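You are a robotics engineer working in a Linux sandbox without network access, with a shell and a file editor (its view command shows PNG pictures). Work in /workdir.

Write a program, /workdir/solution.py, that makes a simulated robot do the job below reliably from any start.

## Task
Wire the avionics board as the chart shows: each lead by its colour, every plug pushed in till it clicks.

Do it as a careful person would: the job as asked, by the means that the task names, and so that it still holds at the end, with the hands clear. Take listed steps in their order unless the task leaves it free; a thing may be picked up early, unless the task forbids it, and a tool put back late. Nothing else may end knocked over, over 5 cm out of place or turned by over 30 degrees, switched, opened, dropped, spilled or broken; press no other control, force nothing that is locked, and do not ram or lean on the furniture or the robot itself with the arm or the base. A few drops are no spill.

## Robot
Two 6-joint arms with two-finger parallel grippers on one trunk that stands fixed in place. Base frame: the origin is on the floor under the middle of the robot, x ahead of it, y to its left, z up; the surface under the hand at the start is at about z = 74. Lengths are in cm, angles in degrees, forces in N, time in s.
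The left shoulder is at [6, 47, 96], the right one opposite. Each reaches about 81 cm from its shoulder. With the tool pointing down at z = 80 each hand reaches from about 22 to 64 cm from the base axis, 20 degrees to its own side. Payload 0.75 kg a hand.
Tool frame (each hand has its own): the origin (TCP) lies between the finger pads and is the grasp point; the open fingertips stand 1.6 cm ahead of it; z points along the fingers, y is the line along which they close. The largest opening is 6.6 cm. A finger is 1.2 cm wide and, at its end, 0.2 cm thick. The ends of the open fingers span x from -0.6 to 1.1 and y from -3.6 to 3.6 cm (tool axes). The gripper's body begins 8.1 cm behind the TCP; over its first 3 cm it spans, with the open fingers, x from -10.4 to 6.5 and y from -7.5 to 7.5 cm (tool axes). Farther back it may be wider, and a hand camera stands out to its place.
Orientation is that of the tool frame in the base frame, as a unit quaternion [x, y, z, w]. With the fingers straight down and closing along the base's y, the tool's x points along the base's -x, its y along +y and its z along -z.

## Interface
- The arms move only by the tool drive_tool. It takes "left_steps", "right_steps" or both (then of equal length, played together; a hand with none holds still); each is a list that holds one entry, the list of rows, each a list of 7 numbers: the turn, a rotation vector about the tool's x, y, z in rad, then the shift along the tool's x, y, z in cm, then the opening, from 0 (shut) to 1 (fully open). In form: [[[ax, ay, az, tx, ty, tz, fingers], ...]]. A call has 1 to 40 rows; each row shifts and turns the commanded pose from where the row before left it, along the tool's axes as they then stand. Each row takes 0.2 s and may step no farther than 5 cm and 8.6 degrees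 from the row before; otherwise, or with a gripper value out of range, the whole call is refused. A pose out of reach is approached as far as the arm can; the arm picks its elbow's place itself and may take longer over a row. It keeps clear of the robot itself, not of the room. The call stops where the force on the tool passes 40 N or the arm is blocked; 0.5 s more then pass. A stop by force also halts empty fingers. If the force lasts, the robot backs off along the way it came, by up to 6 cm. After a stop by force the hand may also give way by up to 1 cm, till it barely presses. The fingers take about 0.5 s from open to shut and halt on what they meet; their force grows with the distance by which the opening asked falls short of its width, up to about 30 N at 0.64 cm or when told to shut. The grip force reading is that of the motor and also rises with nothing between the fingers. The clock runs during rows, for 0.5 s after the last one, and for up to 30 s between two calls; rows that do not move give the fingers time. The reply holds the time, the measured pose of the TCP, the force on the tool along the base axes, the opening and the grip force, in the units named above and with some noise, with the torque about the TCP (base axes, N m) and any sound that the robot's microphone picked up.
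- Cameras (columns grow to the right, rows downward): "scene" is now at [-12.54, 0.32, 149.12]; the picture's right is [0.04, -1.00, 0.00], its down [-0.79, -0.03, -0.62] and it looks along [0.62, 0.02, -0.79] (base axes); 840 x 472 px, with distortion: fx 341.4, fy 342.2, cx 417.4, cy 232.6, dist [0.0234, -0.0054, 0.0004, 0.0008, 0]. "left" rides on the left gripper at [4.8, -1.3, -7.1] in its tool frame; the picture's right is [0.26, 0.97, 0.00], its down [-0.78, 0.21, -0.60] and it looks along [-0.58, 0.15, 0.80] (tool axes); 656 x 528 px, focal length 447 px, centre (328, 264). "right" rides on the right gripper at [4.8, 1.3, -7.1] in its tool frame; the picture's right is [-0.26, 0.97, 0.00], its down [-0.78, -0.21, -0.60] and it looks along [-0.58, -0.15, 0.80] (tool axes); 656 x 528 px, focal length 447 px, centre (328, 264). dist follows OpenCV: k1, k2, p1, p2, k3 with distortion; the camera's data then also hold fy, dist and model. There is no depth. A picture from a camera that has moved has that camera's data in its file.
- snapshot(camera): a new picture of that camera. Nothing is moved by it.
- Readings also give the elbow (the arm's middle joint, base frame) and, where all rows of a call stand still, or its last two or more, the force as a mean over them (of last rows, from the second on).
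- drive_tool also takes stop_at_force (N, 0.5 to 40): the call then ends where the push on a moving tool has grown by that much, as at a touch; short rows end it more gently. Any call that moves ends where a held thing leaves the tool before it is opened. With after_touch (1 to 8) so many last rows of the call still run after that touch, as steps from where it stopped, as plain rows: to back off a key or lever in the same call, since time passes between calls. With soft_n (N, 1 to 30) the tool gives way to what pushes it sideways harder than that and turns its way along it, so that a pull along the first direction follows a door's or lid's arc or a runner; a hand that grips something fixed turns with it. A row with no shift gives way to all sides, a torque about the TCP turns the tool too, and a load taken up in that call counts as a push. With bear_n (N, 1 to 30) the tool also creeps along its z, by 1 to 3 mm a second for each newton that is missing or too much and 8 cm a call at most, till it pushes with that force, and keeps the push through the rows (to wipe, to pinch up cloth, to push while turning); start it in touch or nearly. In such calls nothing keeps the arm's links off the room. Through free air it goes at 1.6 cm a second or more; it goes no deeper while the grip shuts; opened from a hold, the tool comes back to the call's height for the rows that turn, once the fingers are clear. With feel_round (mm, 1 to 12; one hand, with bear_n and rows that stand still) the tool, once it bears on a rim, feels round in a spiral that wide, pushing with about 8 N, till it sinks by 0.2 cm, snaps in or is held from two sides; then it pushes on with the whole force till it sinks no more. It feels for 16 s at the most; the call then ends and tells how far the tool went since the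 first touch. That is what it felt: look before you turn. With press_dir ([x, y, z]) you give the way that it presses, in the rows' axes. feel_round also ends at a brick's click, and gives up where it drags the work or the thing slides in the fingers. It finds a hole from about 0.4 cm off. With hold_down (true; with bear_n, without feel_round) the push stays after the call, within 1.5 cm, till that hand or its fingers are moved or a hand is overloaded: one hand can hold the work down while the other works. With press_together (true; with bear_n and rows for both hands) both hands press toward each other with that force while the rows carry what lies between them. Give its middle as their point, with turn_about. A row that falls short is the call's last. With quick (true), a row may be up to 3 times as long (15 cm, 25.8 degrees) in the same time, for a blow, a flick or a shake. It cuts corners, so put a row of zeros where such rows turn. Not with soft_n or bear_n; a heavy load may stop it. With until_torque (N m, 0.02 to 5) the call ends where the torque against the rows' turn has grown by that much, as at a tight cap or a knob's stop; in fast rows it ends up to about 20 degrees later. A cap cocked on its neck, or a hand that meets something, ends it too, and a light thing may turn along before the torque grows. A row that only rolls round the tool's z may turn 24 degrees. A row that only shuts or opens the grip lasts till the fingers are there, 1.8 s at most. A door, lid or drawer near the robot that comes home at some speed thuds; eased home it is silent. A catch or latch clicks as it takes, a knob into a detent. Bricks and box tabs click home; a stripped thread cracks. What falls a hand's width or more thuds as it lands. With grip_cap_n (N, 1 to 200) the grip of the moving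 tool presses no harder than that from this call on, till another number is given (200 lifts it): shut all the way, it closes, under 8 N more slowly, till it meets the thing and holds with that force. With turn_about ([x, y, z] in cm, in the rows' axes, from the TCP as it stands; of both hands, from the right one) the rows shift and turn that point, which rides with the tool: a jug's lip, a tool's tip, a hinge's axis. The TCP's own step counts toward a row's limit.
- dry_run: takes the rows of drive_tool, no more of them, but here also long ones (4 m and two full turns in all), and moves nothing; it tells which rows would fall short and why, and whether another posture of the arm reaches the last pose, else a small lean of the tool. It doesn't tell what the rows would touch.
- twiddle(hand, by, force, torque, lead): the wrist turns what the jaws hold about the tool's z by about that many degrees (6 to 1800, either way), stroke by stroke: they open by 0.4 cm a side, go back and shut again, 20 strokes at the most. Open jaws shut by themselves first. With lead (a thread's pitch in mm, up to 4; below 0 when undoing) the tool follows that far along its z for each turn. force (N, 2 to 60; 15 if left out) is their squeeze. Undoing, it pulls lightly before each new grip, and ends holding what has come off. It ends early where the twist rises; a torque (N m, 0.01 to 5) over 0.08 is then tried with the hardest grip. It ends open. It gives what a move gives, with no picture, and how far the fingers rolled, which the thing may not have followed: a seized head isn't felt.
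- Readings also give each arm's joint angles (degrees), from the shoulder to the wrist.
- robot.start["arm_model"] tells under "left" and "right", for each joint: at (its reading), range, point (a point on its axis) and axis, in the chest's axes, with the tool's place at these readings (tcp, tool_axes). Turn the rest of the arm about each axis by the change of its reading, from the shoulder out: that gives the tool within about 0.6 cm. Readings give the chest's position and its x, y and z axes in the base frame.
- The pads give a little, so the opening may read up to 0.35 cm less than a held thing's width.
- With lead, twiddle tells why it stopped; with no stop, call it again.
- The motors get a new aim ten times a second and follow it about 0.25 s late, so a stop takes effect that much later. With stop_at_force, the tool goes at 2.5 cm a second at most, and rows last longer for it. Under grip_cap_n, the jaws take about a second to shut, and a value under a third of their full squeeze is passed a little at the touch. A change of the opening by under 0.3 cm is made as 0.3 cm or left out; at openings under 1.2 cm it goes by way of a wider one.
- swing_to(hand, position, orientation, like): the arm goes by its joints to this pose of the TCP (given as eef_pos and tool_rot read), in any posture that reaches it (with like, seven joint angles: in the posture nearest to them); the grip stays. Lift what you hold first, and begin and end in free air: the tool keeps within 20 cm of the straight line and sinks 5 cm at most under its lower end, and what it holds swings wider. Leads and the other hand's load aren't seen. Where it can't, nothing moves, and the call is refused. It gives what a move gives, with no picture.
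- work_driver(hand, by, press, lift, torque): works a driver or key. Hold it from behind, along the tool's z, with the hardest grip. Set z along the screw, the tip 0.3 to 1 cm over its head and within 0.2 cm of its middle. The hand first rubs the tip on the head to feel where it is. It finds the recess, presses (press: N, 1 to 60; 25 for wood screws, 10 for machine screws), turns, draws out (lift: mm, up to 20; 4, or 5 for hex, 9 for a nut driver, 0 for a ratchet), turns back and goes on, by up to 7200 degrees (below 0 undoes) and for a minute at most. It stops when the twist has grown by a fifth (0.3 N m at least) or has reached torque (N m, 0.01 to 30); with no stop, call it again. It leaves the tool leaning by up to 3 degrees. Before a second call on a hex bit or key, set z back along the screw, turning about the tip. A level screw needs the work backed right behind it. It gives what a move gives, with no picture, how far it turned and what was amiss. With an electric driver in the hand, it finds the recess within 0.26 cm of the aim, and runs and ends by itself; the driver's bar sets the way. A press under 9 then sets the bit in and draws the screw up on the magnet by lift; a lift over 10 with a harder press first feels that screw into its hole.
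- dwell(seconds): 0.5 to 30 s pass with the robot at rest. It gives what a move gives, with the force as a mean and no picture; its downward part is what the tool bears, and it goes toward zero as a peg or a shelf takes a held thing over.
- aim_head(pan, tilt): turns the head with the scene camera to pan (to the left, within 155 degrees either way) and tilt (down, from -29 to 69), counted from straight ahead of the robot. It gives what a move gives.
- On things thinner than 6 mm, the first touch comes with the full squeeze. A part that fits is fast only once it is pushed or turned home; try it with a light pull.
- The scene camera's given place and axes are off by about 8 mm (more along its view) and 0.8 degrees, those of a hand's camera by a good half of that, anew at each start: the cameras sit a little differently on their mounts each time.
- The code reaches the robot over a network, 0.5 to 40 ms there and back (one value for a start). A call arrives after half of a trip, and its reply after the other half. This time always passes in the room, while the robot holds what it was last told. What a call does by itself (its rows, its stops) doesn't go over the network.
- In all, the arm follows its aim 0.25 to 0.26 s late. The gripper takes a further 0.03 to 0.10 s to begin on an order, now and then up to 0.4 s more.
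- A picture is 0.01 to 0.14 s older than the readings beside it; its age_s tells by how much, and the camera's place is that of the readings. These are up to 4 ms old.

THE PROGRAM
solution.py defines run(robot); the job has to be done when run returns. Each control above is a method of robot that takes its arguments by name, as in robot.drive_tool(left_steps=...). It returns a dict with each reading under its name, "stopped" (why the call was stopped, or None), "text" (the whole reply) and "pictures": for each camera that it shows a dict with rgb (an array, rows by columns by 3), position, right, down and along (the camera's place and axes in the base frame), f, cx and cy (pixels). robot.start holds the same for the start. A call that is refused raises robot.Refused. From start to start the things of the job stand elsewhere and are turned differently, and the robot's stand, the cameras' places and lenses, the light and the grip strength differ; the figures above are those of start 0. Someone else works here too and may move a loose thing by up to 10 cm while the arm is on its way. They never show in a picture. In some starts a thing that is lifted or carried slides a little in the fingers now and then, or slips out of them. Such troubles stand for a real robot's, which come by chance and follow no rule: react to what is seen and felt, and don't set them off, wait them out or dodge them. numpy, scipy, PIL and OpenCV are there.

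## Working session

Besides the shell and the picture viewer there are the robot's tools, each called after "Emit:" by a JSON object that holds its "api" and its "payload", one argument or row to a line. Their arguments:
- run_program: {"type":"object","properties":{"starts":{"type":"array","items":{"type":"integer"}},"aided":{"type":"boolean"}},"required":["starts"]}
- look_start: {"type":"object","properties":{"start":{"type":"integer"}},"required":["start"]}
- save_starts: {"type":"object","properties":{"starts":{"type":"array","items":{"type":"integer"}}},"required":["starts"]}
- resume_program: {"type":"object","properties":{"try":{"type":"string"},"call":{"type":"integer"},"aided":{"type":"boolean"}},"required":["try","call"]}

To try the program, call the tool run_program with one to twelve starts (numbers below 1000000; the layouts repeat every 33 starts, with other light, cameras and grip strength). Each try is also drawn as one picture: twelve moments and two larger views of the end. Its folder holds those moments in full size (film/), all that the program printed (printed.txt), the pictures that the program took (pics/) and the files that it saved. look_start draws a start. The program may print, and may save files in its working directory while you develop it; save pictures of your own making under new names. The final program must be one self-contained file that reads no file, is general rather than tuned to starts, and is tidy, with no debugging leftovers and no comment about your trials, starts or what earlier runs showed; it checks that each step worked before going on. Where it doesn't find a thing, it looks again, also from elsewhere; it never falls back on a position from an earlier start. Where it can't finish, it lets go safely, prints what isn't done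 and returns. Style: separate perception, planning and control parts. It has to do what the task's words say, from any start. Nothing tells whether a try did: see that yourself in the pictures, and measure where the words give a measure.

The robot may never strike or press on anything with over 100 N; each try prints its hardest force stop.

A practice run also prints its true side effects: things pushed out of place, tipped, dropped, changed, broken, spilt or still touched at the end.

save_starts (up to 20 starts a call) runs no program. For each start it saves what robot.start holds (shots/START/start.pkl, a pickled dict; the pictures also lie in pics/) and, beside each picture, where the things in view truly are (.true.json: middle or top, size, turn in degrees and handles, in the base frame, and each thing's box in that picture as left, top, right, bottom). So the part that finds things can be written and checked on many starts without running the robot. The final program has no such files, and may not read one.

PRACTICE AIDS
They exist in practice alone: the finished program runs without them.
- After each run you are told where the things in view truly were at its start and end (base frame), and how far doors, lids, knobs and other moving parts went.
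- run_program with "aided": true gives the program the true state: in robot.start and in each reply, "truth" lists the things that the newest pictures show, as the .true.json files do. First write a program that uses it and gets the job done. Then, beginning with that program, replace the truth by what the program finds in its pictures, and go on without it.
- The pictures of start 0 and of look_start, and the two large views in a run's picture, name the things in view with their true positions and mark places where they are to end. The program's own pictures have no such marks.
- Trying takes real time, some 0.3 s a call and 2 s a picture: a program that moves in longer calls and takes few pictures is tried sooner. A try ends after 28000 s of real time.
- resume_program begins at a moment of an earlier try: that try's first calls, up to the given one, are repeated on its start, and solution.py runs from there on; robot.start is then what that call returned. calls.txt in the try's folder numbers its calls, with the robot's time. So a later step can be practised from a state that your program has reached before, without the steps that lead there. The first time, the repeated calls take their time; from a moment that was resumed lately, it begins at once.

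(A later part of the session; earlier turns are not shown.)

```bash
cd /workdir && sed -n 1,340p src/h_skills.py
```

```text
# =============================================================================
# Skills: looking about, taking hold, pushing home
# =============================================================================

@dataclass
class Hold:
    """How a hand has its end of the lead.

    That is the plug's pose in the tool's frame, whether it has only the cord, by how many degrees the far plug
    turned out to be twisted when it hung free, and whether the plug has shifted too far to be pushed home.
    """
    grip: np.ndarray
    by_cord: bool = False
    twist: float = 0.0
    spoilt: bool = False

    @property
    def across(self):
        return abs(self.grip[1, 0]) > 0.7

    def cord_end(self):
        return PINCH if self.by_cord else carry(self.grip, CORD_END)

    def free_length(self):
        return CORD_LENGTH - (CORD_END[2] - CORD_GRIP[2]) * self.by_cord

    def width(self, plug):
        return CORD_WIDTH if self.by_cord else plug.thickness if self.across else plug.width

    def overhang(self):
        """How far the fingertips stand out past the plug's shoulder, where they would meet the socket first."""
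        return carry(inverse(self.grip), np.vstack(finger_parts(0)) * [1, 0, 1])[:, 2].max()

    def upright_tool(self, cord_end, azimuth):
        """The tool's pose that has the plug point down, with the cord leaving the hold at a place."""
        axes = upright((0, 0, 0), azimuth) @ inverse(pose(frame_along(self.grip[:3, 2], [0, 1, 0]), self.grip[:3, 3]))
        return shifted(axes, cord_end - carry(axes, self.cord_end()))


def facing(plug_pose, azimuth):
    """A round plug's pose, rolled to suit a hand that comes along the azimuth."""
    return pose(frame_along(plug_pose[:3, 2], heading(azimuth + 90)), plug_pose[:3, 3])


def flipped(plug_pose):
    return plug_pose @ pose(rotation(np.pi * UP))


class Skills:
    """The single steps of the job. Each checks its own outcome and raises Setback if it failed."""

    def __init__(self, robot):
        self.robot, self.hands = robot, Hands(robot)
        self.calibration, self.arms = self.hands.calibration, self.hands.arms
        self.planner, self.lead, self.holds = None, None, {}

    # ---- getting about

    def stance_now(self, side):
        tool, arm = self.hands.tool(side), self.arms[side]
        return Stance(side, tool, arm.q, self.planner.balls(side, tool, arm.q, arm.gap), 0.0)

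    def anchors(self):
        return [self.calibration.socket(name) - CORD_END for name in self.lead.sockets if name in self.planner.seated]

    def overstretch(self, tools):
        if not self.holds:
            return 0
        ends = [carry(tools[side], hold.cord_end()) for side, hold in self.holds.items()] + self.anchors()
        length = min(hold.free_length() for hold in self.holds.values())
        return max((np.linalg.norm(a - b) - (length - 2) for a, b in permutations(ends, 2)), default=0)

    def detours(self, sides):
        """Readings with the hands above the board, each to its own side."""
        board = self.calibration.board()[:3, 3]
        for height, back, azimuth in product((20, 13), (4, 10), (60, 30)):
            stances = [self.planner.stance(side, pose(tool_axes(-azimuth * OUTWARD[side], 40), board + [-back, 7.5 * OUTWARD[side], height]), 2)
                       for side in sides]
            if all(stance.cost < np.inf for stance in stances):
                yield {stance.side: stance.q for stance in stances}

    def travel(self, tools, **options):
        """Takes hands to true poses by a free way."""
        goals = {side: self.hands.readings_for(side, tool) for side, tool in tools.items()}
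        goals = {side: q for side, q in goals.items() if abs(q - self.arms[side].q).max() > np.radians(1.5)}
        if not goals:
            return
        legs = self.planner.route({side: arm.q for side, arm in self.arms.items()}, goals,
                                  {side: arm.gap for side, arm in self.arms.items()}, self.overstretch, self.detours(goals))
        if legs is None:
            raise Setback("no free way for the " + " and the ".join(goals) + " hand")
        for ends, lift in legs:
            self.hands.sweep(ends, lift, **options)
            self.check_holds()

    @staticmethod
    def rest_pose(side):
        return pose(tool_axes(-25 * OUTWARD[side], 0), (30, 36 * OUTWARD[side], 100))

    def rest(self, *sides):
        self.travel({side: self.rest_pose(side) for side in sides})

    def viewing(self, side, target, axes, distance, dip=0.0):
        """Tool pose from which the camera sees a target at a distance, dip degrees under the picture's middle."""
        spot = carry(self.calibration.mount(side), distance * np.array([0, -np.sin(np.radians(dip)), np.cos(np.radians(dip))]))
        return pose(axes, target - axes @ spot)

    # ---- the board

    def find_board(self):
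        for pan, tilt in ((0, 50), (-10, 44), (8, 56)):
            self.hands.absorb(self.robot.aim_head(pan=pan, tilt=tilt))
            picture = Picture(self.hands.snapshot("scene"))
            found = locate_board(picture, USUAL_TABLE_Z)
            if found is not None:
                self.calibration.place_board(found[0], found[1], USUAL_TABLE_Z + SOCKET_HEIGHT, found[2])
                return locate_table(picture, USUAL_TABLE_Z)
        raise Setback("the board is not to be seen")

    def measure_mount(self, side):
        for turn in (0, 25, -25, 50):
            if turn:
                self.travel({side: self.rest_pose(side) @ pose(rotation(UP * np.radians(turn)))})
            found = fit_fingers(Picture(self.hands.snapshot(side)), self.calibration.mounts[side], self.arms[side].gap)
            if found:
                return self.calibration.place_camera(side, *found)
        raise Setback(f"the {side} camera doesn't show its fingertips")

    def study_board(self, side):
        """Looks at the board from several sides, which calibrates the arm."""
        middle, views, gains = self.calibration.board()[:3, 3], 0, []
        radial = azimuth_of(middle - self.arms[side].chain.shoulder)
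        for turn, tilt, distance, dip in ((0, -5, 30, 0), (50, -15, 24, 0), (40, 42, 22, 16), (-35, 42, 22, 16), (-30, 5, 22, 0)):
            axes = tool_axes(radial + turn * OUTWARD[side], tilt)
            stance = best_stance(
                self.planner.stance(side, self.viewing(side, middle + [-back, aside * OUTWARD[side], 0], axes, distance, dip), FULL_GAP)
                for back in (0, 3) for aside in (2, 6, 10))
            if stance:
                self.travel({side: stance.tool})
                picture = self.hands.look(side)
                if self.calibration.observe(side, self.arms[side].q, picture, self.planner.free_sockets(), dark_spots(picture), 5):
                    views += 1
                    gains.append(colour_gains(picture, self.calibration.board()))
        gains = [g for g in gains if g is not None]
        if views < 3 or not gains:
            raise Setback(f"the {side} camera doesn't show the sockets")
        self.hands.gains[side] = self.hands.gains[side] * np.median(gains, 0)

    def get_ready(self):
        for side in SIDES:
            self.arms[side].opening = 1.0
        self.hands.sweep({side: self.hands.readings_for(side, self.rest_pose(side)) for side in SIDES}, lift=3)
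        self.planner = Planner(self.calibration, self.find_board())
        for side in SIDES:
            self.measure_mount(side)
            self.study_board(side)
            self.rest(side)

    # ---- taking a lead from the table

    def survey(self, side, x, aside):
        """A picture from above of a place on the table, aside from the board's middle; None if the arm can't take one."""
        target = np.array([x, self.calibration.board()[1, 3] + OUTWARD[side] * aside, self.planner.table_z])
        stance = best_stance(
            self.planner.stance(side, self.viewing(side, target, tool_axes(turn * OUTWARD[side], tilt), 36), FULL_GAP)
            for turn in (10, -10, -30) for tilt in (-30, -20, -10, 0, 10))
        if stance is None:
            return None
        self.arms[side].opening = 1.0
        self.travel({side: stance.tool, OTHER[side]: self.rest_pose(OTHER[side])})
        return self.hands.look(side)

    def level_tool(self, plug_pose, grip, floor_z):
        """The tool's pose above a lying plug for a grip, with the fingertips clear of the floor."""
        tool = min((T @ inverse(grip) for T in (plug_pose, flipped(plug_pose))), key=lambda T: T[2, 2])
        return shifted(tool, UP * max(0.0, floor_z + 0.08 - carry(tool, np.vstack(finger_parts(0)))[:, 2].min()))

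    def table_grasps(self, side, sighting):
        """Costed ways to take a lying plug: the grip and the tool's pose."""
        plug, on_edge = self.lead.plug, lies_on_edge(self.lead.plug, sighting.pose)
        lying = lying_pose(sighting.middle, sighting.pose[:3, 2], on_edge)
        for slant, extra in ((SLANT, 0), (70, 16), (90, 14), (110, 18)):
            grip = grip_pose(PLUG_GRIP if slant == SLANT else MIDDLE, slant, on_edge)
            tool = self.level_tool(lying, grip, sighting.middle[2] - (plug.width if on_edge else plug.thickness) / 2)
            cost = extra + sum(self.planner.stance(side, shifted(tool, UP * up), plug.width + 1.3).cost for up in (0, 6)) / 2
            yield cost, shifted(grip, (lying[:3, 3] - (tool @ grip)[:3, 3]) @ tool[:3, :3]), tool

    def take_from_table(self, side, sighting):
        plug, on_edge = self.lead.plug, lies_on_edge(self.lead.plug, sighting.pose)
        on_table = floor_depth(self.calibration.board(), sighting.middle) == SOCKET_HEIGHT
        doubt = lying_doubt(on_edge, 0.25 if on_table else 0.8, 1.2, 8, 3 if on_table else 10)
        for height in (6, 2):
            grasp = cheapest(self.table_grasps(side, sighting))
            if grasp is None:
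                raise Setback("the plug lies out of reach")
            self.arms[side].opening = (plug.width + (2.5 if height > 3 else 1.3)) / FULL_GAP
            if height > 3:
                self.travel({side: shifted(grasp[2], UP * height), OTHER[side]: self.rest_pose(OTHER[side])})
            else:
                self.hands.move(side, shifted(grasp[2], UP * height))
            sighting = find_plug(self.hands.look(side), self.lead, Sighting(sighting.pose, doubt),
                                 [lying_doubt(on_edge, 0.5, 1.2, 16, 10)], 0.68)
            if sighting is None:
                raise Setback("the plug isn't where it was")
            doubt = lying_doubt(on_edge, 0.15, 0.3, 4, 3)
        _, grip, tool = cheapest(self.table_grasps(side, sighting)) or grasp
        self.hands.settle(side, shifted(tool, UP * 1.2), PINCH, 0.2, 2)
        self.hands.move(side, tool, speed=5)
        if self.arms[side].wrench[2] < TOUCH:
            self.hands.settle(side, tool, PINCH, 0.2, 1)
        self.close_on(side, Hold(inverse(self.hands.tool(side)) @ tool @ grip))
        self.hands.move(side, shifted(self.hands.tool(side), UP * 6), speed=6)
        self.measure_hold(side, self.hands.look(side))

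    # ---- what is in hand

    def has_hold(self, side, hold):
        width = hold.width(self.lead.plug)
        return width - (0.33 if hold.by_cord else 0.3) < self.arms[side].gap < width + (0.15 if hold.by_cord else 0.02)

    def forget_lost_holds(self):
        """Gives the hands whose fingers have closed on nothing since they took hold."""
        lost = [side for side, hold in self.holds.items()
                if self.arms[side].gap < hold.width(self.lead.plug) - (0.33 if hold.by_cord else 0.45)]
        for side in lost:
            del self.holds[side]
        return lost

    def check_holds(self):
        for side in self.forget_lost_holds():
            raise Setback(f"the lead has slipped from the {side} hand")

    def close_on(self, side, hold):
        """Shuts a hand. A flat plug may turn between the fingers as they meet it."""
        hold.grip[1, 3] = 0
        self.hands.set_gap(side, 0)
        for result in (hold, Hold(hold.grip @ pose(rotation(UP * np.pi / 2)), hold.by_cord)):
            if self.has_hold(side, result):
                self.holds[side] = result
                return
        gap = self.arms[side].gap
        self.hands.set_gap(side, self.lead.plug.width + 1.3)
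        raise Setback(f"the {side} fingers closed to {gap:.2f} cm")

    def measure_hold(self, side, picture, least=0.55):
        """Updates where the plug sits in the fingers. Tells whether the picture showed it."""
        self.check_holds()
        hold, tool = self.holds[side], self.hands.tool(side)
        square = pose(frame_along(hold.grip[:3, 2] * [1, 0, 1], [0, 1, 0]), hold.grip[:3, 3] * [1, 0, 1])
        if hold.across:
            square = square @ pose(rotation(UP * np.pi / 2))
        doubts = [spread((0.04, shift, shift), (turn, 1.5, 1.5)) if hold.across else spread((shift, 0.04, shift), (1.5, turn, 1.5))
                  for shift, turn in ((0.25, 4), (0.4, 12), (0.8, 28))]
        seen = find_plug(picture, self.lead, Sighting(tool @ square, doubts[0]), doubts[1:], least)
        if seen:
            hold.grip = inverse(tool) @ seen.pose
        return seen is not None

    @staticmethod
    def drawn_back(tool, share=1.0):
        return shifted(tool, share * (1.5 * UP - 3.5 * tool[:3, 2]))

    def back_off(self, side):
        """Draws an empty hand back along its fingers, so that cords slip off them, till it is over those on the board."""
        tool, other = self.drawn_back(self.hands.tool(side)), self.stance_now(OTHER[side])
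        self.hands.move(side, tool, speed=10)
        if tool[2, 3] < self.calibration.board()[2, 3] + 9:
            ways = [shifted(tool, up * UP - back * tool[:3, 2]) for up, back in ((3, 4.5), (4.5, 2.5), (6, 0))]
            best = cheapest((self.planner.stance(side, way, 2, [other]).cost + 4 * k, way) for k, way in enumerate(ways))
            if best:
                self.hands.move(side, best[1], speed=12)

    def let_go(self, side):
        hold = self.holds.pop(side)
        self.hands.set_gap(side, hold.width(self.lead.plug) + (2 if hold.by_cord else 0.8))
        self.back_off(side)

    # ---- from hand to hand

    def loose_plug(self, tool, hold):
        """Where the plug should hang that is neither held nor seated: the far one, or the one under a hold on the cord."""
        plug = tool @ hold.grip
        middle = carry(plug, MIDDLE) if self.anchors() else hanging_from(carry(tool, hold.cord_end()), -plug[:3, 2], hold.free_length())
        return upright(middle + UP * MIDDLE[2], azimuth_of(plug[:3, 1]) - 90 + hold.twist)

    def hanging_grasps(self, side, plug_pose, wanted, others, azimuths):
        """Stances in which a hand would have a hanging plug by the wanted hold."""
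        any_side = self.lead.plug.round or wanted.by_cord
        for plug in [facing(plug_pose, a) for a in azimuths] if any_side else [plug_pose, flipped(plug_pose)]:
            tool = plug @ inverse(wanted.grip)
            stance = self.planner.stance(side, tool, 4, others)
            if stance.cost < np.inf:
                stance.cost += self.planner.stance(side, self.stand_off(tool, 8), 4, others).cost / 2
            yield stance

    @staticmethod
    def stand_off(tool, distance):
        return shifted(tool, distance * (0.25 * UP - unit(tool[:3, 2] * [1, 1, 0])))

    def offering_poses(self, holder):
        """Tool poses that have the loose plug hang over the board."""
        hold, board, anchors = self.holds[holder], self.calibration.board()[:3, 3], self.anchors()
        if anchors:
            for bearing, (radius, height), azimuth in product(range(90, 271, 30), ((9, 10), (5, 12)), range(20, 121, 20)):
                yield hold.upright_tool(anchors[0] + radius * heading(bearing) + height * UP, -azimuth * OUTWARD[holder])
        else:
            for back, aside, azimuth in product((4, 9), (-5, 2, 9), range(-20, 101, 20)):
                axes = pose(tool_axes(-azimuth * OUTWARD[holder], 30))
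                place = np.array([max(30, board[0] - back), board[1] + aside, board[2] + 15])
                yield shifted(axes, place - carry(self.loose_plug(axes, hold), MIDDLE))

    def entanglement(self, grasp, holding_tool):
        """Cost of taking a plug with the cord from the seated end near the hand, or running back under it."""
        cost = 0.0
        for anchor in self.anchors():
            cord = np.column_stack([np.linspace(anchor, holding_tool[:3, 3], 8)[:6], np.zeros(6)])
            bearing = angle_between((anchor - grasp.tool[:3, 3]) * [1, 1, 0], grasp.tool[:3, 2] * [1, 1, 0])
            cost += 2 * ramp(gap_between(grasp.balls, cord), 3, -1) + 10 * ramp(bearing, 100, 150)
        return cost

    def meeting(self, holder, wanted):
        """Tool poses for the hand that has the lead, and for the other on the loose plug by one of the costed holds."""
        hold, taker, options = self.holds[holder], OTHER[holder], []
        azimuths = -OUTWARD[taker] * np.arange(0, 101, 20)
        for tool in self.offering_poses(holder):
            stance = self.planner.stance(holder, tool, hold.width(self.lead.plug))
            if stance.cost < 15:
                options += [(cost + stance.cost + grasp.cost + self.entanglement(grasp, tool), tool, grasp.tool)
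                            for cost, new in wanted
                            for grasp in self.hanging_grasps(taker, self.loose_plug(tool, hold), new, [stance], azimuths)
                            if grasp.cost < np.inf]
        best = cheapest(options)
        if best is None:
            raise Setback("no place to pass the lead")
        return best[1:]

    def hoist(self, side, goal):
        """Lifts the lead to the goal's height, as near above where it lies as the arm can."""
        now = self.hands.tool(side)
```

```bash
cd /workdir && ./sh.sh 019 26 300 470 200; cat sh.sh; cat t47.py
```

```text
 305 c208 LAY_DOWN yellow
 305 c208 RESULT yellow True
 305 c209 pic 53 scene
 311 c213 pic 41 lying ([51.3, -43.9], 15, 1.0, 0.0) ([25.2, -51.5], -164, 0.86, 0.0)
 311 c213 pic 42 lying ([25.1, -51.7], -163, 0.98, 0.0) ([51.2, -44.0], 16, 0.98, 0.0)
 311 c213 pic 41 lying ([40.1, -47.0], 171, 0.94, 1.0)
 311 c213 pic 42 lying ([40.1, -47.1], 171, 0.96, 1.0) ([66.5, -52.1], -16, 0.8, 0.2)
 311 c213 TAKE_FROM_TABLE red right
 327 c215 pic 56 mark 0.94 at [39.96 -47.03 74.39] moved [-0.1 -0.01 -0.06] tilt 90 
 328 c217 pic 57 mark 0.94 at [39.94 -47.07 74.38] moved [-0.02 -0.04 -0.01] tilt 90 
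 331 c220 closed right 1.06 grip [-0.02 -0. 1.48] slant 50 az 171 
 332 c222 pic 58 mark 0.97 at [39.94 -47.03 80.21] moved [0.14 -0.02 0.05] tilt 90 
 332 c222 hold right True [-0.09 0.01 1.35] slant 49 gap 1.06
 332 c222 PLAN red
 332 c222 plan 1.2 left 6 V {'left': 'plug', 'right': 'plug'}
 332 c222 PASS_LOOSE_PLUG red right
 349 c226 pic 59 mark 0.98 at [39.6 -13.63 91.49] moved [0.55 -0.61 -0.03] tilt 0 
 350 c228 pic 60 mark 0.98 at [39.58 -13.63 91.46] moved [0.52 -0.62 -0.07] tilt 2 
 350 c228 TAKE_HANGING red left plug
 352 c231 pic 61 mark 0.99 at [39.53 -13.44 91.48] moved [-0.05 0.19 0.02] tilt 6 
 354 c233 pic 62 mark 0.97 at [39.43 -13.35 91.54] moved [-0.09 0.09 0.06] tilt 6 
 355 c234 closed left 1.06 grip [0.13 0. 0.77] slant 50 az -79 
 355 c235 pic 63 mark 0.97 at [39.45 -13.33 91.52] moved [-0.03 0.15 -0.07] tilt 7 
 355 c235 hold left True [0.27 -0. 0.68] slant 49 gap 1.06
 355 c235 PLAN red
 355 c235 plan 1.1 left SERVO V {'left': 'plug', 'right': 'plug'}
 355 c235 PLUG_IN red left SERVO V
 361 c236 >> heard: thud, thud, thud
 362 c238 pic 64 mark 0.95 at [41.21 -6.55 80.38] moved [-0.03 0.01 -0.01] tilt 0 
 362 c238 hold left True [0.3 -0.01 0.67] slant 50 gap 1.06
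 362 c238 pic 64 left sockets 1 shift [-0. -0. -0.01]
 366 c242 settled 4 [0.02 -0.03 -0.08] az -19 q [67. 52. 70. -61. 36. 94.]
 367 c243 press [-0. -0. -6.] tip [0.05 0.06 -0.21] F [-0. 2. 5.] gap 1.06
 368 c244 press [-0. -0. -11.] tip [0.07 0.02 -0.52] F [-1. 0. 10.] gap 1.06
 369 c245 press [0. 0. -12.] tip [0.09 0.01 -0.65] F [-2. 7. 15.] gap 1.06
 370 c246 >> heard: snap
 370 c246 press [-1. 4. -15.] tip [0.01 0.06 -1.13] F [-1. 1. 15.] gap 1.06
 377 c251 PLUG_IN red right 6 V
 385 c254 pic 65 mark 0.92 at [35.12 -10.83 80.31] moved [0.01 -0. -0.02] tilt 1 
 385 c254 hold right True [-0.08 0. 1.37] slant 49 gap 1.06
 385 c254 pic 65 right sockets 1 shift [-0.02 -0.05 0.02]
 388 c258 settled 4 [0.15 0.08 0.26] az -28 q [71. 41. 92. -55. 71. 129.]
 389 c259 press [-0. -0. -6.] tip [0.03 -0.06 -0.22] F [-1. -0. 5.] gap 1.06
 390 c260 press [-0. -0. -11.] tip [0.03 -0.07 -0.45] F [0. -0. 9.] gap 1.06
 392 c261 press [0. 0. -12.] tip [0.05 -0.05 -0.55] F [-3. -1. 12.] gap 1.06
 393 c262 >> heard: snap
 393 c262 press [0. 0. -15.] tip [0.01 -0.07 -1.] F [0. -0. 12.] gap 1.06
 401 c267 LAY_DOWN red
 401 c267 RESULT red True
 401 c268 pic 66 scene
 464 c300 !! blue lead: the lead is not to be seen
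 464 c300 RECOVER blue
#!/bin/bash
# sh.sh RUN START t0 t1 : log lines between two sim times
awk -v a=$3 -v b=$4 '$1>=a&&$1<=b' runs/$1_start$2/dbg.txt | grep -v '>> stops so far' | sed 's/  */ /g; s/ | stops so far.*//; s/\[ /[/g; s/ \]/]/g' | cut -c1-${5:-150}
from dev import *
import re
ims=[]
for a in sys.argv[2:]:
    st,ks=a.split(':'); R=Run('%s_start%s'%(sys.argv[1],st)); ns=[1]+[int(x) for x in re.findall(r'pic (\d+) scene',open(R.dir+'/dbg.txt').read())]
    s=load(f'shots/{int(st)%33}/start.pkl'); by=R.st['state'][1]
    for k in ks.split(','):
        im=R.raw(ns[int(k)]); u=int(420-by*4.3); im=im[130:345,u-215:u+215].copy(); im=(255*(im/255.)**.8).astype('u1')
        cv2.putText(im,'s%s after %s'%(st,k),(3,18),0,.6,(0,0,255),2); ims.append(im)
grid(ims,4,1)
```

```bash
cd /workdir && sed -n 340,676p src/h_skills.py
```

```text
        now = self.hands.tool(side)
        back = -(now @ self.holds[side].grip)[:3, 2] * [1, 1, 0]
        options = []
        for ahead, share, tilt in product((0, 8, 16), (0, 0.3, 0.6), (0, 15, 30)):
            place = (1 - share) * (now[:3, 3] + ahead * back) + share * goal[:3, 3]
            tool = pose(tool_axes(azimuth_of(now[:3, 1]) - 90, tilt), (*place[:2], goal[2, 3]))
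            options.append((self.planner.stance(side, tool, 1.2).cost + 10 * share - 0.1 * ahead, tool))
        best = cheapest(options)
        if best:
            self.travel({side: best[1]}, speed=12, smooth=True)

    def pass_loose_plug(self, holder, wanted):
        """Lets the loose plug hang from one hand, and takes it with the other by one of the costed holds."""
        taker, hold = OTHER[holder], self.holds[holder]
        for _ in range(3):
            high, low = self.meeting(holder, wanted)
            if self.hands.tool(holder)[2, 3] < high[2, 3] - 8:
                self.hoist(holder, high)
            self.travel({holder: high}, speed=20, smooth=True)
            foreseen = self.loose_plug(self.hands.tool(holder), hold)
            doubt = spread(0.9, (8, 8, 50)) if self.anchors() else spread((1.3, 1.3, 0.8), (5, 5, 30))
            seen = self.spot_hanging(taker, Sighting(foreseen, doubt), low)
            if not self.lead.plug.round:
                hold.twist += (azimuth_of(seen.pose[:3, 1]) - azimuth_of(foreseen[:3, 1]) + 90) % 180 - 90
            stances = [(cost, new, self.grasp_for(taker, seen, new, low, (0, -20, 20))) for cost, new in wanted]
            best = cheapest((cost + stance.cost, new, stance.tool) for cost, new, stance in stances if stance)
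            if best and best[0] < min(map(first, wanted)) + 20:
                return self.take_hanging(taker, seen, *best[1:])
            self.rest(taker)
        raise Setback("the plug hangs out of reach")

    def grasp_for(self, side, seen, wanted, tool, turns=(0,)):
        """The best stance for taking a hanging plug; a round one from about where this tool pose is."""
        azimuths = azimuth_of(tool[:3, 2]) + np.array(turns)
        straight = upright(seen.middle + UP * MIDDLE[2], azimuth_of(seen.pose[:3, 1]) - 90)
        options = [replace(stance, cost=stance.cost + 0.3 * angle_between(plug[:3, 2], seen.pose[:3, 2])
                           + 0.03 * angle_between(stance.tool[:3, 2], tool[:3, 2]))
                   for plug in (seen.pose, blend(seen.pose, straight, 0.5))
                   for stance in self.hanging_grasps(side, plug, wanted, [self.stance_now(OTHER[side])], azimuths)]
        return best_stance(options)

    def vantage(self, side, middle, azimuth):
        """A tool pose from which a hanging plug shows from above, and against the mat if may be; or None."""
        board, holder, options = self.calibration.board(), self.stance_now(OTHER[side]), []
        for turn, (tilt, distance) in product(range(-60, 61, 20), ((25, 23), (35, 22), (15, 27))):
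            tool = self.viewing(side, middle, tool_axes(azimuth + turn, tilt), distance, 14)
            sight = middle - (tool @ self.calibration.mount(side))[:3, 3]
            ground = [middle + sight * (board[2, 3] - depth - middle[2]) / sight[2] for depth in (-2, 0, 2, 4)]
            bright = sum(floor_depth(board, place) == 0 or not 22 < place[0] < board[0, 3] + 16 for place in ground)
            options.append((self.planner.stance(side, tool, FULL_GAP, [holder]).cost + 2 * bright + 0.04 * abs(turn), tool))
        return (cheapest(options) or (0, None))[1]

    def spot_hanging(self, side, expected, tool):
        """Finds the free end, from the side and from above; a flat plug's turn shows best from above."""
        views = [self.stand_off(tool, 10), self.vantage(side, expected.middle, azimuth_of(tool[:3, 2]))]
        for view in views if self.lead.plug.round else views[::-1]:
            if view is not None:
                self.arms[side].opening = 1.0
                self.travel({side: view})
                seen = self.watch_hanging(side, expected, [spread(1.6, (16, 16, 30)), spread(1.6, (35, 35, 30))], 0.8, 0.66)
                if seen:
                    return seen
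        raise Setback("the hanging plug is not to be seen")

    def watch_hanging(self, side, expected, widenings, tolerance, least):
        """A sighting of a hanging plug that agrees with the one before, so that it has stopped swinging; or None."""
        last, misses = expected if expected.mark else None, 0
        for pause in (0.5, 1.3, 0.8, 2.2, 1.7, 3.1, 2.5, 3.5):
            self.check_holds()
            seen = find_plug(self.hands.look(side), self.lead, expected, widenings[:1 + misses], least)
            if seen and last and np.linalg.norm(seen.middle - last.middle) < tolerance:
                return seen
            last, misses = seen or last, misses + (seen is None)
            if misses == 2:
                return None
            self.hands.wait(pause)
        raise Setback("the hanging plug doesn't come to rest")

    def take_hanging(self, side, seen, wanted, tool):
        """Closes in on a hanging plug, or on its cord, from near this tool pose, and takes it."""
        sink = UP * (CORD_GRIP[2] - PLUG_GRIP[2]) * wanted.by_cord
        self.arms[side].opening = 4 / FULL_GAP
        self.travel({side: shifted(self.stand_off(tool, 9), sink)})
        for distance, tolerance in ((4.5, 0.7), (0, 0.45))[:1 if wanted.by_cord else 2]:
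            self.hands.move(side, shifted(self.stand_off(tool, distance), sink), speed=12)
            expected = Sighting(seen.pose, 4 * seen.covariance + spread(0.3, (2, 2, 6)), seen.mark)
            seen = self.watch_hanging(side, expected, [spread(0.9, (12, 12, 25))], tolerance, 0.6) or expected
            stance = self.grasp_for(side, seen, wanted, tool)
            if not seen.mark or stance is None or angle_between(stance.tool[:3, 2], tool[:3, 2]) > 50:
                raise Setback("the hanging plug is not where it can be taken")
            tool = stance.tool
        self.hands.settle(side, tool, PINCH, 0.2, 3)
        self.close_on(side, Hold(inverse(self.hands.tool(side)) @ tool @ wanted.grip, wanted.by_cord))
        if not wanted.by_cord:
            self.measure_hold(side, self.hands.look(side))

    def release_end(self, side):
        """With the lead in both hands, brings one hand under the other and lets its end hang."""
        keeper, hold = OTHER[side], self.holds[side]
        high, low = self.meeting(keeper, [(0, Hold(grip_pose(CORD_GRIP, SLANT), by_cord=True))])
        end = carry(self.loose_plug(high, self.holds[keeper]), CORD_END)
        low = shifted(low, end - carry(low, hold.cord_end()))
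        if self.hands.tool(side)[2, 3] > self.hands.tool(keeper)[2, 3] - 8:
            level = (high[2, 3] - low[2, 3]) / 2
            self.travel({keeper: shifted(high, [0, 7 * OUTWARD[keeper], -level]), side: shifted(low, [0, 7 * OUTWARD[side], level])})
        self.travel({keeper: high, side: low}, speed=12)
        self.let_go(side)

    # ---- plugging in

    def seatings(self, side, socket, grip, seated):
        """Stances with a plug in this grip home in the socket. It costs if other plugs would hide that from the camera."""
        board, mouth = azimuth_of(self.calibration.board()[:3, 0]), self.calibration.socket(socket)
        if self.lead.plug.round:
            grip = pose(frame_along(grip[:3, 2], [0, 1, 0]), grip[:3, 3])
        gap = Hold(grip).width(self.lead.plug) + 0.5
        for azimuth in range(-100, 101, 10) if self.lead.plug.round else (0, 180):
            stance = self.planner.stance(side, upright(mouth, board + azimuth) @ inverse(grip), gap, seated=seated)
            eye = (stance.tool @ self.calibration.mount(side))[:3, 3] + 2 * UP
            sight = np.column_stack([np.linspace(mouth, eye, 16), np.zeros(16)])
            yield replace(stance, cost=stance.cost + 6 * ramp(gap_between(sight, self.planner.plug_balls(seated)), 0.8, 0))

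    def waiting_places(self, side, holds, working):
        """Costed poses in which a hand keeps its end near while the other works in the given stance."""
        hold, now = holds[side], self.hands.tool(side)[:3, 3]
        others = [working] + [self.planner.stance(working.side, shifted(working.tool, up * UP - back * working.tool[:3, 2]), 2)
                              for up, back in ((7, 0), (1.5, 3.5), (4.5, 8))]
        anchor = carry(working.tool, holds[working.side].cord_end())
        rings = ((12, 8), (9, 11)) if hold.by_cord else ((14, 6), (12, 10))
        for bearing, (radius, height), azimuth in product(range(30, 211, 30), rings, range(-10, 111, 30)):
            place = anchor + radius * heading(bearing * OUTWARD[side]) + height * UP
            stance = self.planner.stance(side, hold.upright_tool(place, -azimuth * OUTWARD[side]), 1.2, others)
            yield stance.cost + 0.05 * np.linalg.norm(place - now), stance.tool

    def go_to_work(self, working, hold, tool):
        """Brings a hand to a pose near its working stance, and the other to rest or, with its end, to a place to wait."""
        side, other = working.side, OTHER[working.side]
        if other not in self.holds:
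            return self.travel({side: tool, other: self.rest_pose(other)}, speed=15)
        places = sorted(self.waiting_places(other, {**self.holds, side: hold}, working), key=first)
        if places[0][0] == np.inf:
            raise Setback("no room for the other hand")
        self.travel({side: tool, other: places[0][1]}, speed=15)

    def plug_in(self, side, socket):
        working = best_stance(self.seatings(side, socket, self.holds[side].grip, self.planner.seated))
        if working is None:
            raise Setback(f"the {side} hand can't get at {socket}")
        self.go_to_work(working, self.holds[side], shifted(working.tool, 7 * UP))
        self.push_home(side, socket, azimuth_of((working.tool @ self.holds[side].grip)[:3, 1]) - 90)
        self.let_go(side)
        self.rest(side)

    def tip_offset(self, side, socket):
        """Where the held plug's tip is, seen from the socket's mouth."""
        return carry(self.hands.tool(side) @ self.holds[side].grip, self.lead.plug.tip) - self.calibration.socket(socket)

    def tool_for_tip(self, side, socket, azimuth, offset):
        """The tool's pose with the held plug upright and its tip at an offset from the socket's mouth."""
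        shoulder = self.calibration.socket(socket) + offset + self.lead.plug.tip
        return upright(shoulder, azimuth) @ inverse(self.holds[side].grip)

    def sight_socket(self, side, socket, picture):
        """Corrects the arm's calibration by a socket's mouth. Tells whether the picture showed it."""
        mouth = find_mouth(picture, self.lead.plug, self.calibration.board() @ pose(None, [*SOCKETS[socket], 0]))
        return mouth is not None and self.calibration.observe(side, self.arms[side].q, picture, [socket], mouth[None], 1) > 0

    def take_aim(self, side, socket, azimuth):
        """Brings the plug just over the socket, and sees where both truly are. Tells whether the socket showed."""
        plug, plug_shown, socket_shown = self.lead.plug, False, False
        for height, aside in ((0.9, 0), (1.6, 1.0), (1.6, -1.0), (5, 0), (9, 0)):
            if plug_shown and (socket_shown or height > 2):
                break
            self.hands.move(side, self.tool_for_tip(side, socket, azimuth, height * UP + aside * heading(azimuth + 90)), speed=10)
            picture = self.hands.look(side)
            plug_shown = plug_shown or self.measure_hold(side, picture, 0.75 if height < 2 else 0.55)
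            socket_shown = socket_shown or (height < 2 and self.sight_socket(side, socket, picture))
        home = self.planner.stance(side, self.tool_for_tip(side, socket, azimuth, 0.3 * UP - plug.tip), plug.width)
        if not plug_shown or home.cost == np.inf or self.holds[side].overhang() > 0:
            self.holds[side].spoilt = True
            raise Setback("the plug has shifted in the fingers")
        if np.linalg.norm(self.tip_offset(side, socket) - 0.9 * UP) > 0.8:
            self.hands.move(side, self.tool_for_tip(side, socket, azimuth, 0.9 * UP), speed=10)
        return socket_shown

    def push_home(self, side, socket, azimuth):
        """From above the socket: pushes the plug in till it clicks."""
        clicks = self.hands.clicks
        for doubt, brushing in ((1.0, None), (1.4, 0), (1.8, 90)):
            search = MouthSearch(azimuth, doubt * np.array((0.14, 0.08) if self.take_aim(side, socket, azimuth) else (0.2, 0.2)))
            if brushing is not None:
                self.brush_over(side, socket, azimuth, azimuth + brushing)
            try:
                if self.feel_for_mouth(side, socket, azimuth, search):
                    self.bear_down(side, socket, azimuth, clicks)
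            except Setback as setback:
                print(f"{self.lead.colour} lead: {setback}")
            self.hands.relax(side)
            if self.hands.clicks > clicks:
                self.planner.seated[socket] = self.lead.plug
                return
            self.draw_out(side, socket)
        raise Setback(f"no click from {socket}")

    def brush_over(self, side, socket, azimuth, bearing):
        """Draws the pin low along the mouth's edge, which pushes away a cord that lies on the socket."""
        tip = carry(self.holds[side].grip, self.lead.plug.tip)
        tools = [self.tool_for_tip(side, socket, azimuth, along * heading(bearing) + 0.5 * heading(bearing + 90) + height * UP)
                 for along, height in ((-1.2, 1.5), (-1.2, 0.1), (1.3, 0.1), (0.8, 1.5))]
        if all(self.planner.stance(side, tool, self.arms[side].gap).cost < np.inf for tool in tools):
            for tool in tools:
                self.hands.settle(side, tool, tip, 0.15, 2)

    def feel_for_mouth(self, side, socket, azimuth, search):
        """Sets the pin down where the mouth is likeliest to be, again and again. Tells whether it has sunk in."""
        tip, drift = carry(self.holds[side].grip, self.lead.plug.tip), np.zeros(3)
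        for _ in range(6):
            aim = search.best() - drift
            self.hands.settle(side, self.tool_for_tip(side, socket, azimuth, aim + 0.3 * UP), tip, 0.12)
            self.hands.press(side, self.tool_for_tip(side, socket, azimuth, aim - 0.1 * UP), tip, -6 * UP)
            landed = self.tip_offset(side, socket)
            self.hands.press(side, self.tool_for_tip(side, socket, azimuth, landed), tip, -11 * UP)
            pushed = self.tip_offset(side, socket)
            if pushed[2] < np.clip(landed[2] - 0.1, -0.18, -0.05):
                return True
            search.missed(pushed)
            drift += 0.5 * (landed - aim - drift) * [1, 1, 0]
            self.draw_out(side, socket, 0.6)
        return False

    def bear_down(self, side, socket, azimuth, clicks):
        """With the pin in the socket: pushes harder and harder, easing any push from the side, and rocks a plug that jams."""
        plug, sideways = self.lead.plug, np.zeros(3)
        tip, entry = carry(self.holds[side].grip, plug.tip), self.tip_offset(side, socket) * [1, 1, 0]
        steps = [(12, 0, 0), (15, 0, 0), (20, 0, 0), (20, 0, 0), (22, 2, 0), (22, -2, 0), (22, 0, 2.5), (22, 0, -2.5),
                 (26, 3.5, 0), (26, -3.5, 0), (28, 0, 0)]
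        for newtons, lean, nod in steps:
            offset = entry + self.tip_offset(side, socket) * UP
            pivot = pose(None, self.calibration.socket(socket) + offset)
            rock = pose(rotation(np.radians(lean) * heading(azimuth) + np.radians(nod) * heading(azimuth + 90)))
            tool = pivot @ rock @ inverse(pivot) @ self.tool_for_tip(side, socket, azimuth, offset)
            self.hands.press(side, tool, tip, sideways - newtons * UP)
            now, felt = self.tip_offset(side, socket), self.arms[side].wrench[:3] * [1, 1, 0]
            if self.hands.clicks > clicks:
                if now[2] < 0.07 - plug.pin_length or lean or nod:
                    return
            elif np.linalg.norm(now[:2] - entry[:2]) > 0.45 or (newtons >= 20 and now[2] > -0.3):
                raise Setback(f"the plug doesn't go into {socket}")
            sideways = np.clip(sideways + 0.7 * felt * ramp(np.linalg.norm(felt), 4, 8), -12, 12)

    def draw_out(self, side, socket, height=2.0):
        """Pulls the held plug straight up, rocking it if need be, till its tip is at a height over the socket."""
        start, tip = self.hands.tool(side), carry(self.holds[side].grip, self.lead.plug.tip)
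        for newtons, lean in ((5, 0), (10, 0), (15, 0), (18, 2), (18, -2), (22, 0), (26, 3), (26, -3), (32, 0)):
            if self.tip_offset(side, socket)[2] < -0.1:
                rock = pose(rotation(np.radians(lean) * np.cross(self.holds[side].grip[:3, 2], [0, 1, 0])))
                tool = shifted(start, (self.hands.tool(side) - start)[:3, 3] * UP) @ pose(None, tip) @ rock @ pose(None, -tip)
                self.hands.press(side, tool, tip, newtons * UP)
        self.hands.relax(side)
        self.check_holds()
        if self.tip_offset(side, socket)[2] < -0.1:
            raise Setback(f"the plug is stuck in {socket}")
        self.hands.move(side, shifted(self.hands.tool(side), max(0.2, height - self.tip_offset(side, socket)[2]) * UP), speed=8)

    def unplug(self, socket, hold, working):
        """Takes a seated plug in the given stance and pulls it out."""
        side, plug = working.side, self.lead.plug
        self.arms[side].opening = (hold.width(plug) + 1) / FULL_GAP
        self.go_to_work(working, hold, self.drawn_back(working.tool, 1.3))
        self.hands.move(side, self.drawn_back(working.tool, 0.6), speed=10)
        seen = find_plug(self.hands.look(side), self.lead, Sighting(working.tool @ hold.grip, spread(0.2, 1.5)))
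        if seen is None:
            raise Setback(f"the plug in {socket} is not to be seen")
        tool = shifted(working.tool, seen.middle - carry(working.tool @ hold.grip, MIDDLE))
        self.hands.settle(side, tool, PINCH, 0.12)
        self.close_on(side, Hold(inverse(self.hands.tool(side)) @ tool @ hold.grip))
        try:
            self.draw_out(side, socket)
        except Setback:
            if side in self.holds:
                self.hands.relax(side)
                self.let_go(side)
            raise
        del self.planner.seated[socket]
        self.hands.move(side, shifted(self.hands.tool(side), 4 * UP), speed=10)
        self.measure_hold(side, self.hands.look(side))

    # ---- looking the work over, and giving up

    def open_holes(self, side):
        """The sockets that show empty from above though a plug has clicked in them."""
        board = self.calibration.board()[:3, 3]
        stance = best_stance(
            self.planner.stance(side, self.viewing(side, board + [0, 5 * OUTWARD[side], 0], tool_axes(-turn * OUTWARD[side], tilt), 30, 12), FULL_GAP)
            for turn in (0, 20, 40) for tilt in (-10, 5))
        if stance is None:
            return []
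        self.arms[side].opening = 1.0
        self.travel({side: stance.tool})
        picture, empty = self.hands.look(side), []
        self.rest(side)
        spots = picture.on_level(dark_spots(picture), board[2])
        for lead, name in ((lead, name) for lead in CHART for name in lead.sockets if name in self.planner.seated):
            mouth = self.calibration.socket(name)
            if (np.linalg.norm(spots - mouth, axis=1) < 0.5).any() and shows_bare(picture, self.calibration.board(), name):
                if find_plug(picture, lead, Sighting(upright(mouth, 0), spread(0.3, 2))) is None:
                    empty.append(name)
        return empty

    def laying_ways(self, side):
        """Costed ways to put a held end down: the tool's poses, from above to the last."""
        hold, board, anchors = self.holds[side], self.calibration.board(), self.anchors()
        if anchors:
            places = [(anchors[0] + 11 * heading(bearing), bearing) for bearing in range(0, 360, 30)]
        else:
            places = [(np.array([x, board[1, 3] + aside * OUTWARD[side], 0]), 180) for x in (30, 35) for aside in (27, 33, 39)]
        for (place, bearing), turn, height in product(places, range(-150, 181, 30), (0.8, 2, 5)):
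            floor_z = board[2, 3] - floor_depth(board, place)
            last = self.level_tool(lying_pose((*place[:2], floor_z + height), heading(bearing + turn), hold.across), hold.grip, floor_z)
            raised = pose(tool_axes(azimuth_of(last[:3, 1]) - 90, 10), last[:3, 3] + [17, 0, 20])
            way = [shifted(last, 5 * UP), last] if anchors else [shifted(raised, 9 * UP), raised, last]
            cost = self.planner.stance(side, last, 3).cost + 3 * last[2, 3] + abs(turn) / 15
            if cost < np.inf:
                yield cost + self.planner.stance(side, way[0], 3).cost / 2, way

    def lay_down(self):
        """Lays the lead out on the mat, away from its edge; or, with one end seated, lowers the other. Then lets go."""
        if len(self.holds) == 2:
            self.release_end(min(SIDES, key=lambda side: self.hands.tool(side)[2, 3]))
        for side in list(self.holds):
            self.rest(OTHER[side])
            best = cheapest(self.laying_ways(side))
            if best:
                self.travel({side: best[1][0]}, speed=15, smooth=True)
                for tool in best[1][1:]:
                    self.hands.move(side, tool, speed=8)
            self.let_go(side)
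```

```bash
cd /workdir && cat t52.py; cat dev.py | head -60; python t52.py 2 019:26:41,42,53,56,58,66
```

```text
from dev import *
ims=[]
for a in sys.argv[2:]:
    run,st,ns=a.split(':'); R=Run(f'{run}_start{st}')
    for n in ns.split(','):
        im=R.show(int(n)); cv2.putText(im,f'{run} s{st}',(80,25),0,.8,(0,0,255),2); ims.append(im)
c=int(sys.argv[1]); grid(ims,c,min(1,1500/656/c))
import pickle,glob,json,sys,os,time
for f in sorted(glob.glob('/workdir/src/[0a-y]_*.py')): exec(compile(open(f).read(),f,'exec'))
np.set_printoptions(precision=2,suppress=True,linewidth=160)
def load(f): return pickle.load(open(f,'rb'))
def bgr(pic): return pic.rgb[:,:,::-1].clip(0,255).astype('u1').copy()
def draw_outline(im,pic,parts,T,col=(0,0,255),s=1):
    P,N,k=outline(pic,parts,T,120)
    for u in pic.pixels(carry(T,P)):
        if np.abs(u).max()<3000: cv2.circle(im,tuple(int(a) for a in (u+.5)*s*16-8),8,col,-1,cv2.LINE_AA,4)
def read_tool(r,h): return pose(Rotation.from_quat(r[h+'_tool_rot']).as_matrix(),r[h+'_eef_pos'])
def grid(ims,cols,scale=1,out='v/m.png'):
    ims=[cv2.resize(i,None,fx=scale,fy=scale,interpolation=cv2.INTER_AREA) for i in ims]
    H=max(i.shape[0] for i in ims);W=max(i.shape[1] for i in ims)
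    ims=[np.pad(i,((0,H-i.shape[0]),(0,W-i.shape[1]),(0,0))) for i in ims]
    ims+=[ims[0]*0]*(-len(ims)%cols)
    cv2.imwrite(out,np.vstack([np.hstack(ims[i:i+cols]) for i in range(0,len(ims),cols)]))
class Run:
    def __init__(s,name):
        s.dir='runs/'+name; s.log,s.st=load(s.dir+'/log.pkl')
        s.looks={e[1]:e[2] for e in s.log if e[0]=='look'}; s.finds=[e[1:5] for e in s.log if e[0]=='find']; s.find_args=[e[5] if len(e)>5 else () for e in s.log if e[0]=='find']
        s.files=[f for f in sorted(glob.glob(s.dir+'/pics/*.png'),key=lambda f:int(os.path.basename(f).split('_')[0])) if not os.path.basename(f).startswith('000')]
    def raw(s,n): return cv2.imread(s.files[n-1])
    def pic(s,n):
        L=s.looks[n]; p=Picture({**L['meta'],'rgb':s.raw(n)[:,:,::-1]},L['gains']); p.pose=L['pose']; hide_fingers(p,L['mount'],L['gap']); return p
    def show(s,n,mask=False):
        if n not in s.looks: im=s.raw(n); im=cv2.resize(im[60:324,256:584],None,fx=2,fy=2,interpolation=cv2.INTER_CUBIC)
        else:
            p=s.pic(n); im=bgr(p)
            if mask: im[cv2.morphologyEx(p.hidden,cv2.MORPH_GRADIENT,np.ones((2,2)))>0]=(0,255,255)
            for m,col,e,r in s.finds:
                if m==n:
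                    plug=[l for l in CHART if l.colour==col][0].plug
                    draw_outline(im,p,plug.parts,inverse(p.pose)@(r[0] if r else e[0]),(255,255,0) if r else (255,0,255))
            P=carry(inverse(p.pose)@s.looks[n]['board'],[(*v,0) for v in SOCKETS.values()])
            for u in p.pixels(P[P[:,2]>3]): cv2.drawMarker(im,tuple(int(a) for a in np.rint(u)),(0,0,255),cv2.MARKER_CROSS,7)
            im=im[::-1,::-1].copy()
        cv2.putText(im,str(n),(5,25),0,.9,(0,0,255),2); return im
def scatter(x,y,c=None,title='',W=250,H=300,ylim=None):
    im=np.full((H,W,3),255,'u1'); x0,x1=x.min(),x.max(); y0,y1=ylim or (y.min(),y.max())
    X=lambda v:int(10+(v-x0)/(x1-x0+1e-9)*(W-20)); Y=lambda v:int(H-10-(v-y0)/(y1-y0+1e-9)*(H-35))
    cv2.line(im,(X(0),0),(X(0),H),(180,)*3); cv2.line(im,(0,Y(0)),(W,Y(0)),(180,)*3)
    for i in range(len(x)): cv2.circle(im,(X(x[i]),Y(y[i])),1,(0,0,0) if c is None else (0,0,255) if c[i]>0 else (255,0,0),-1)
    cv2.putText(im,f'{title} x{x0:.1f}..{x1:.1f} y{y0:.1f}..{y1:.1f}',(2,14),0,.42,(0,90,0)); cv2.rectangle(im,(0,0),(W-1,H-1),(0,0,0)); return im
```

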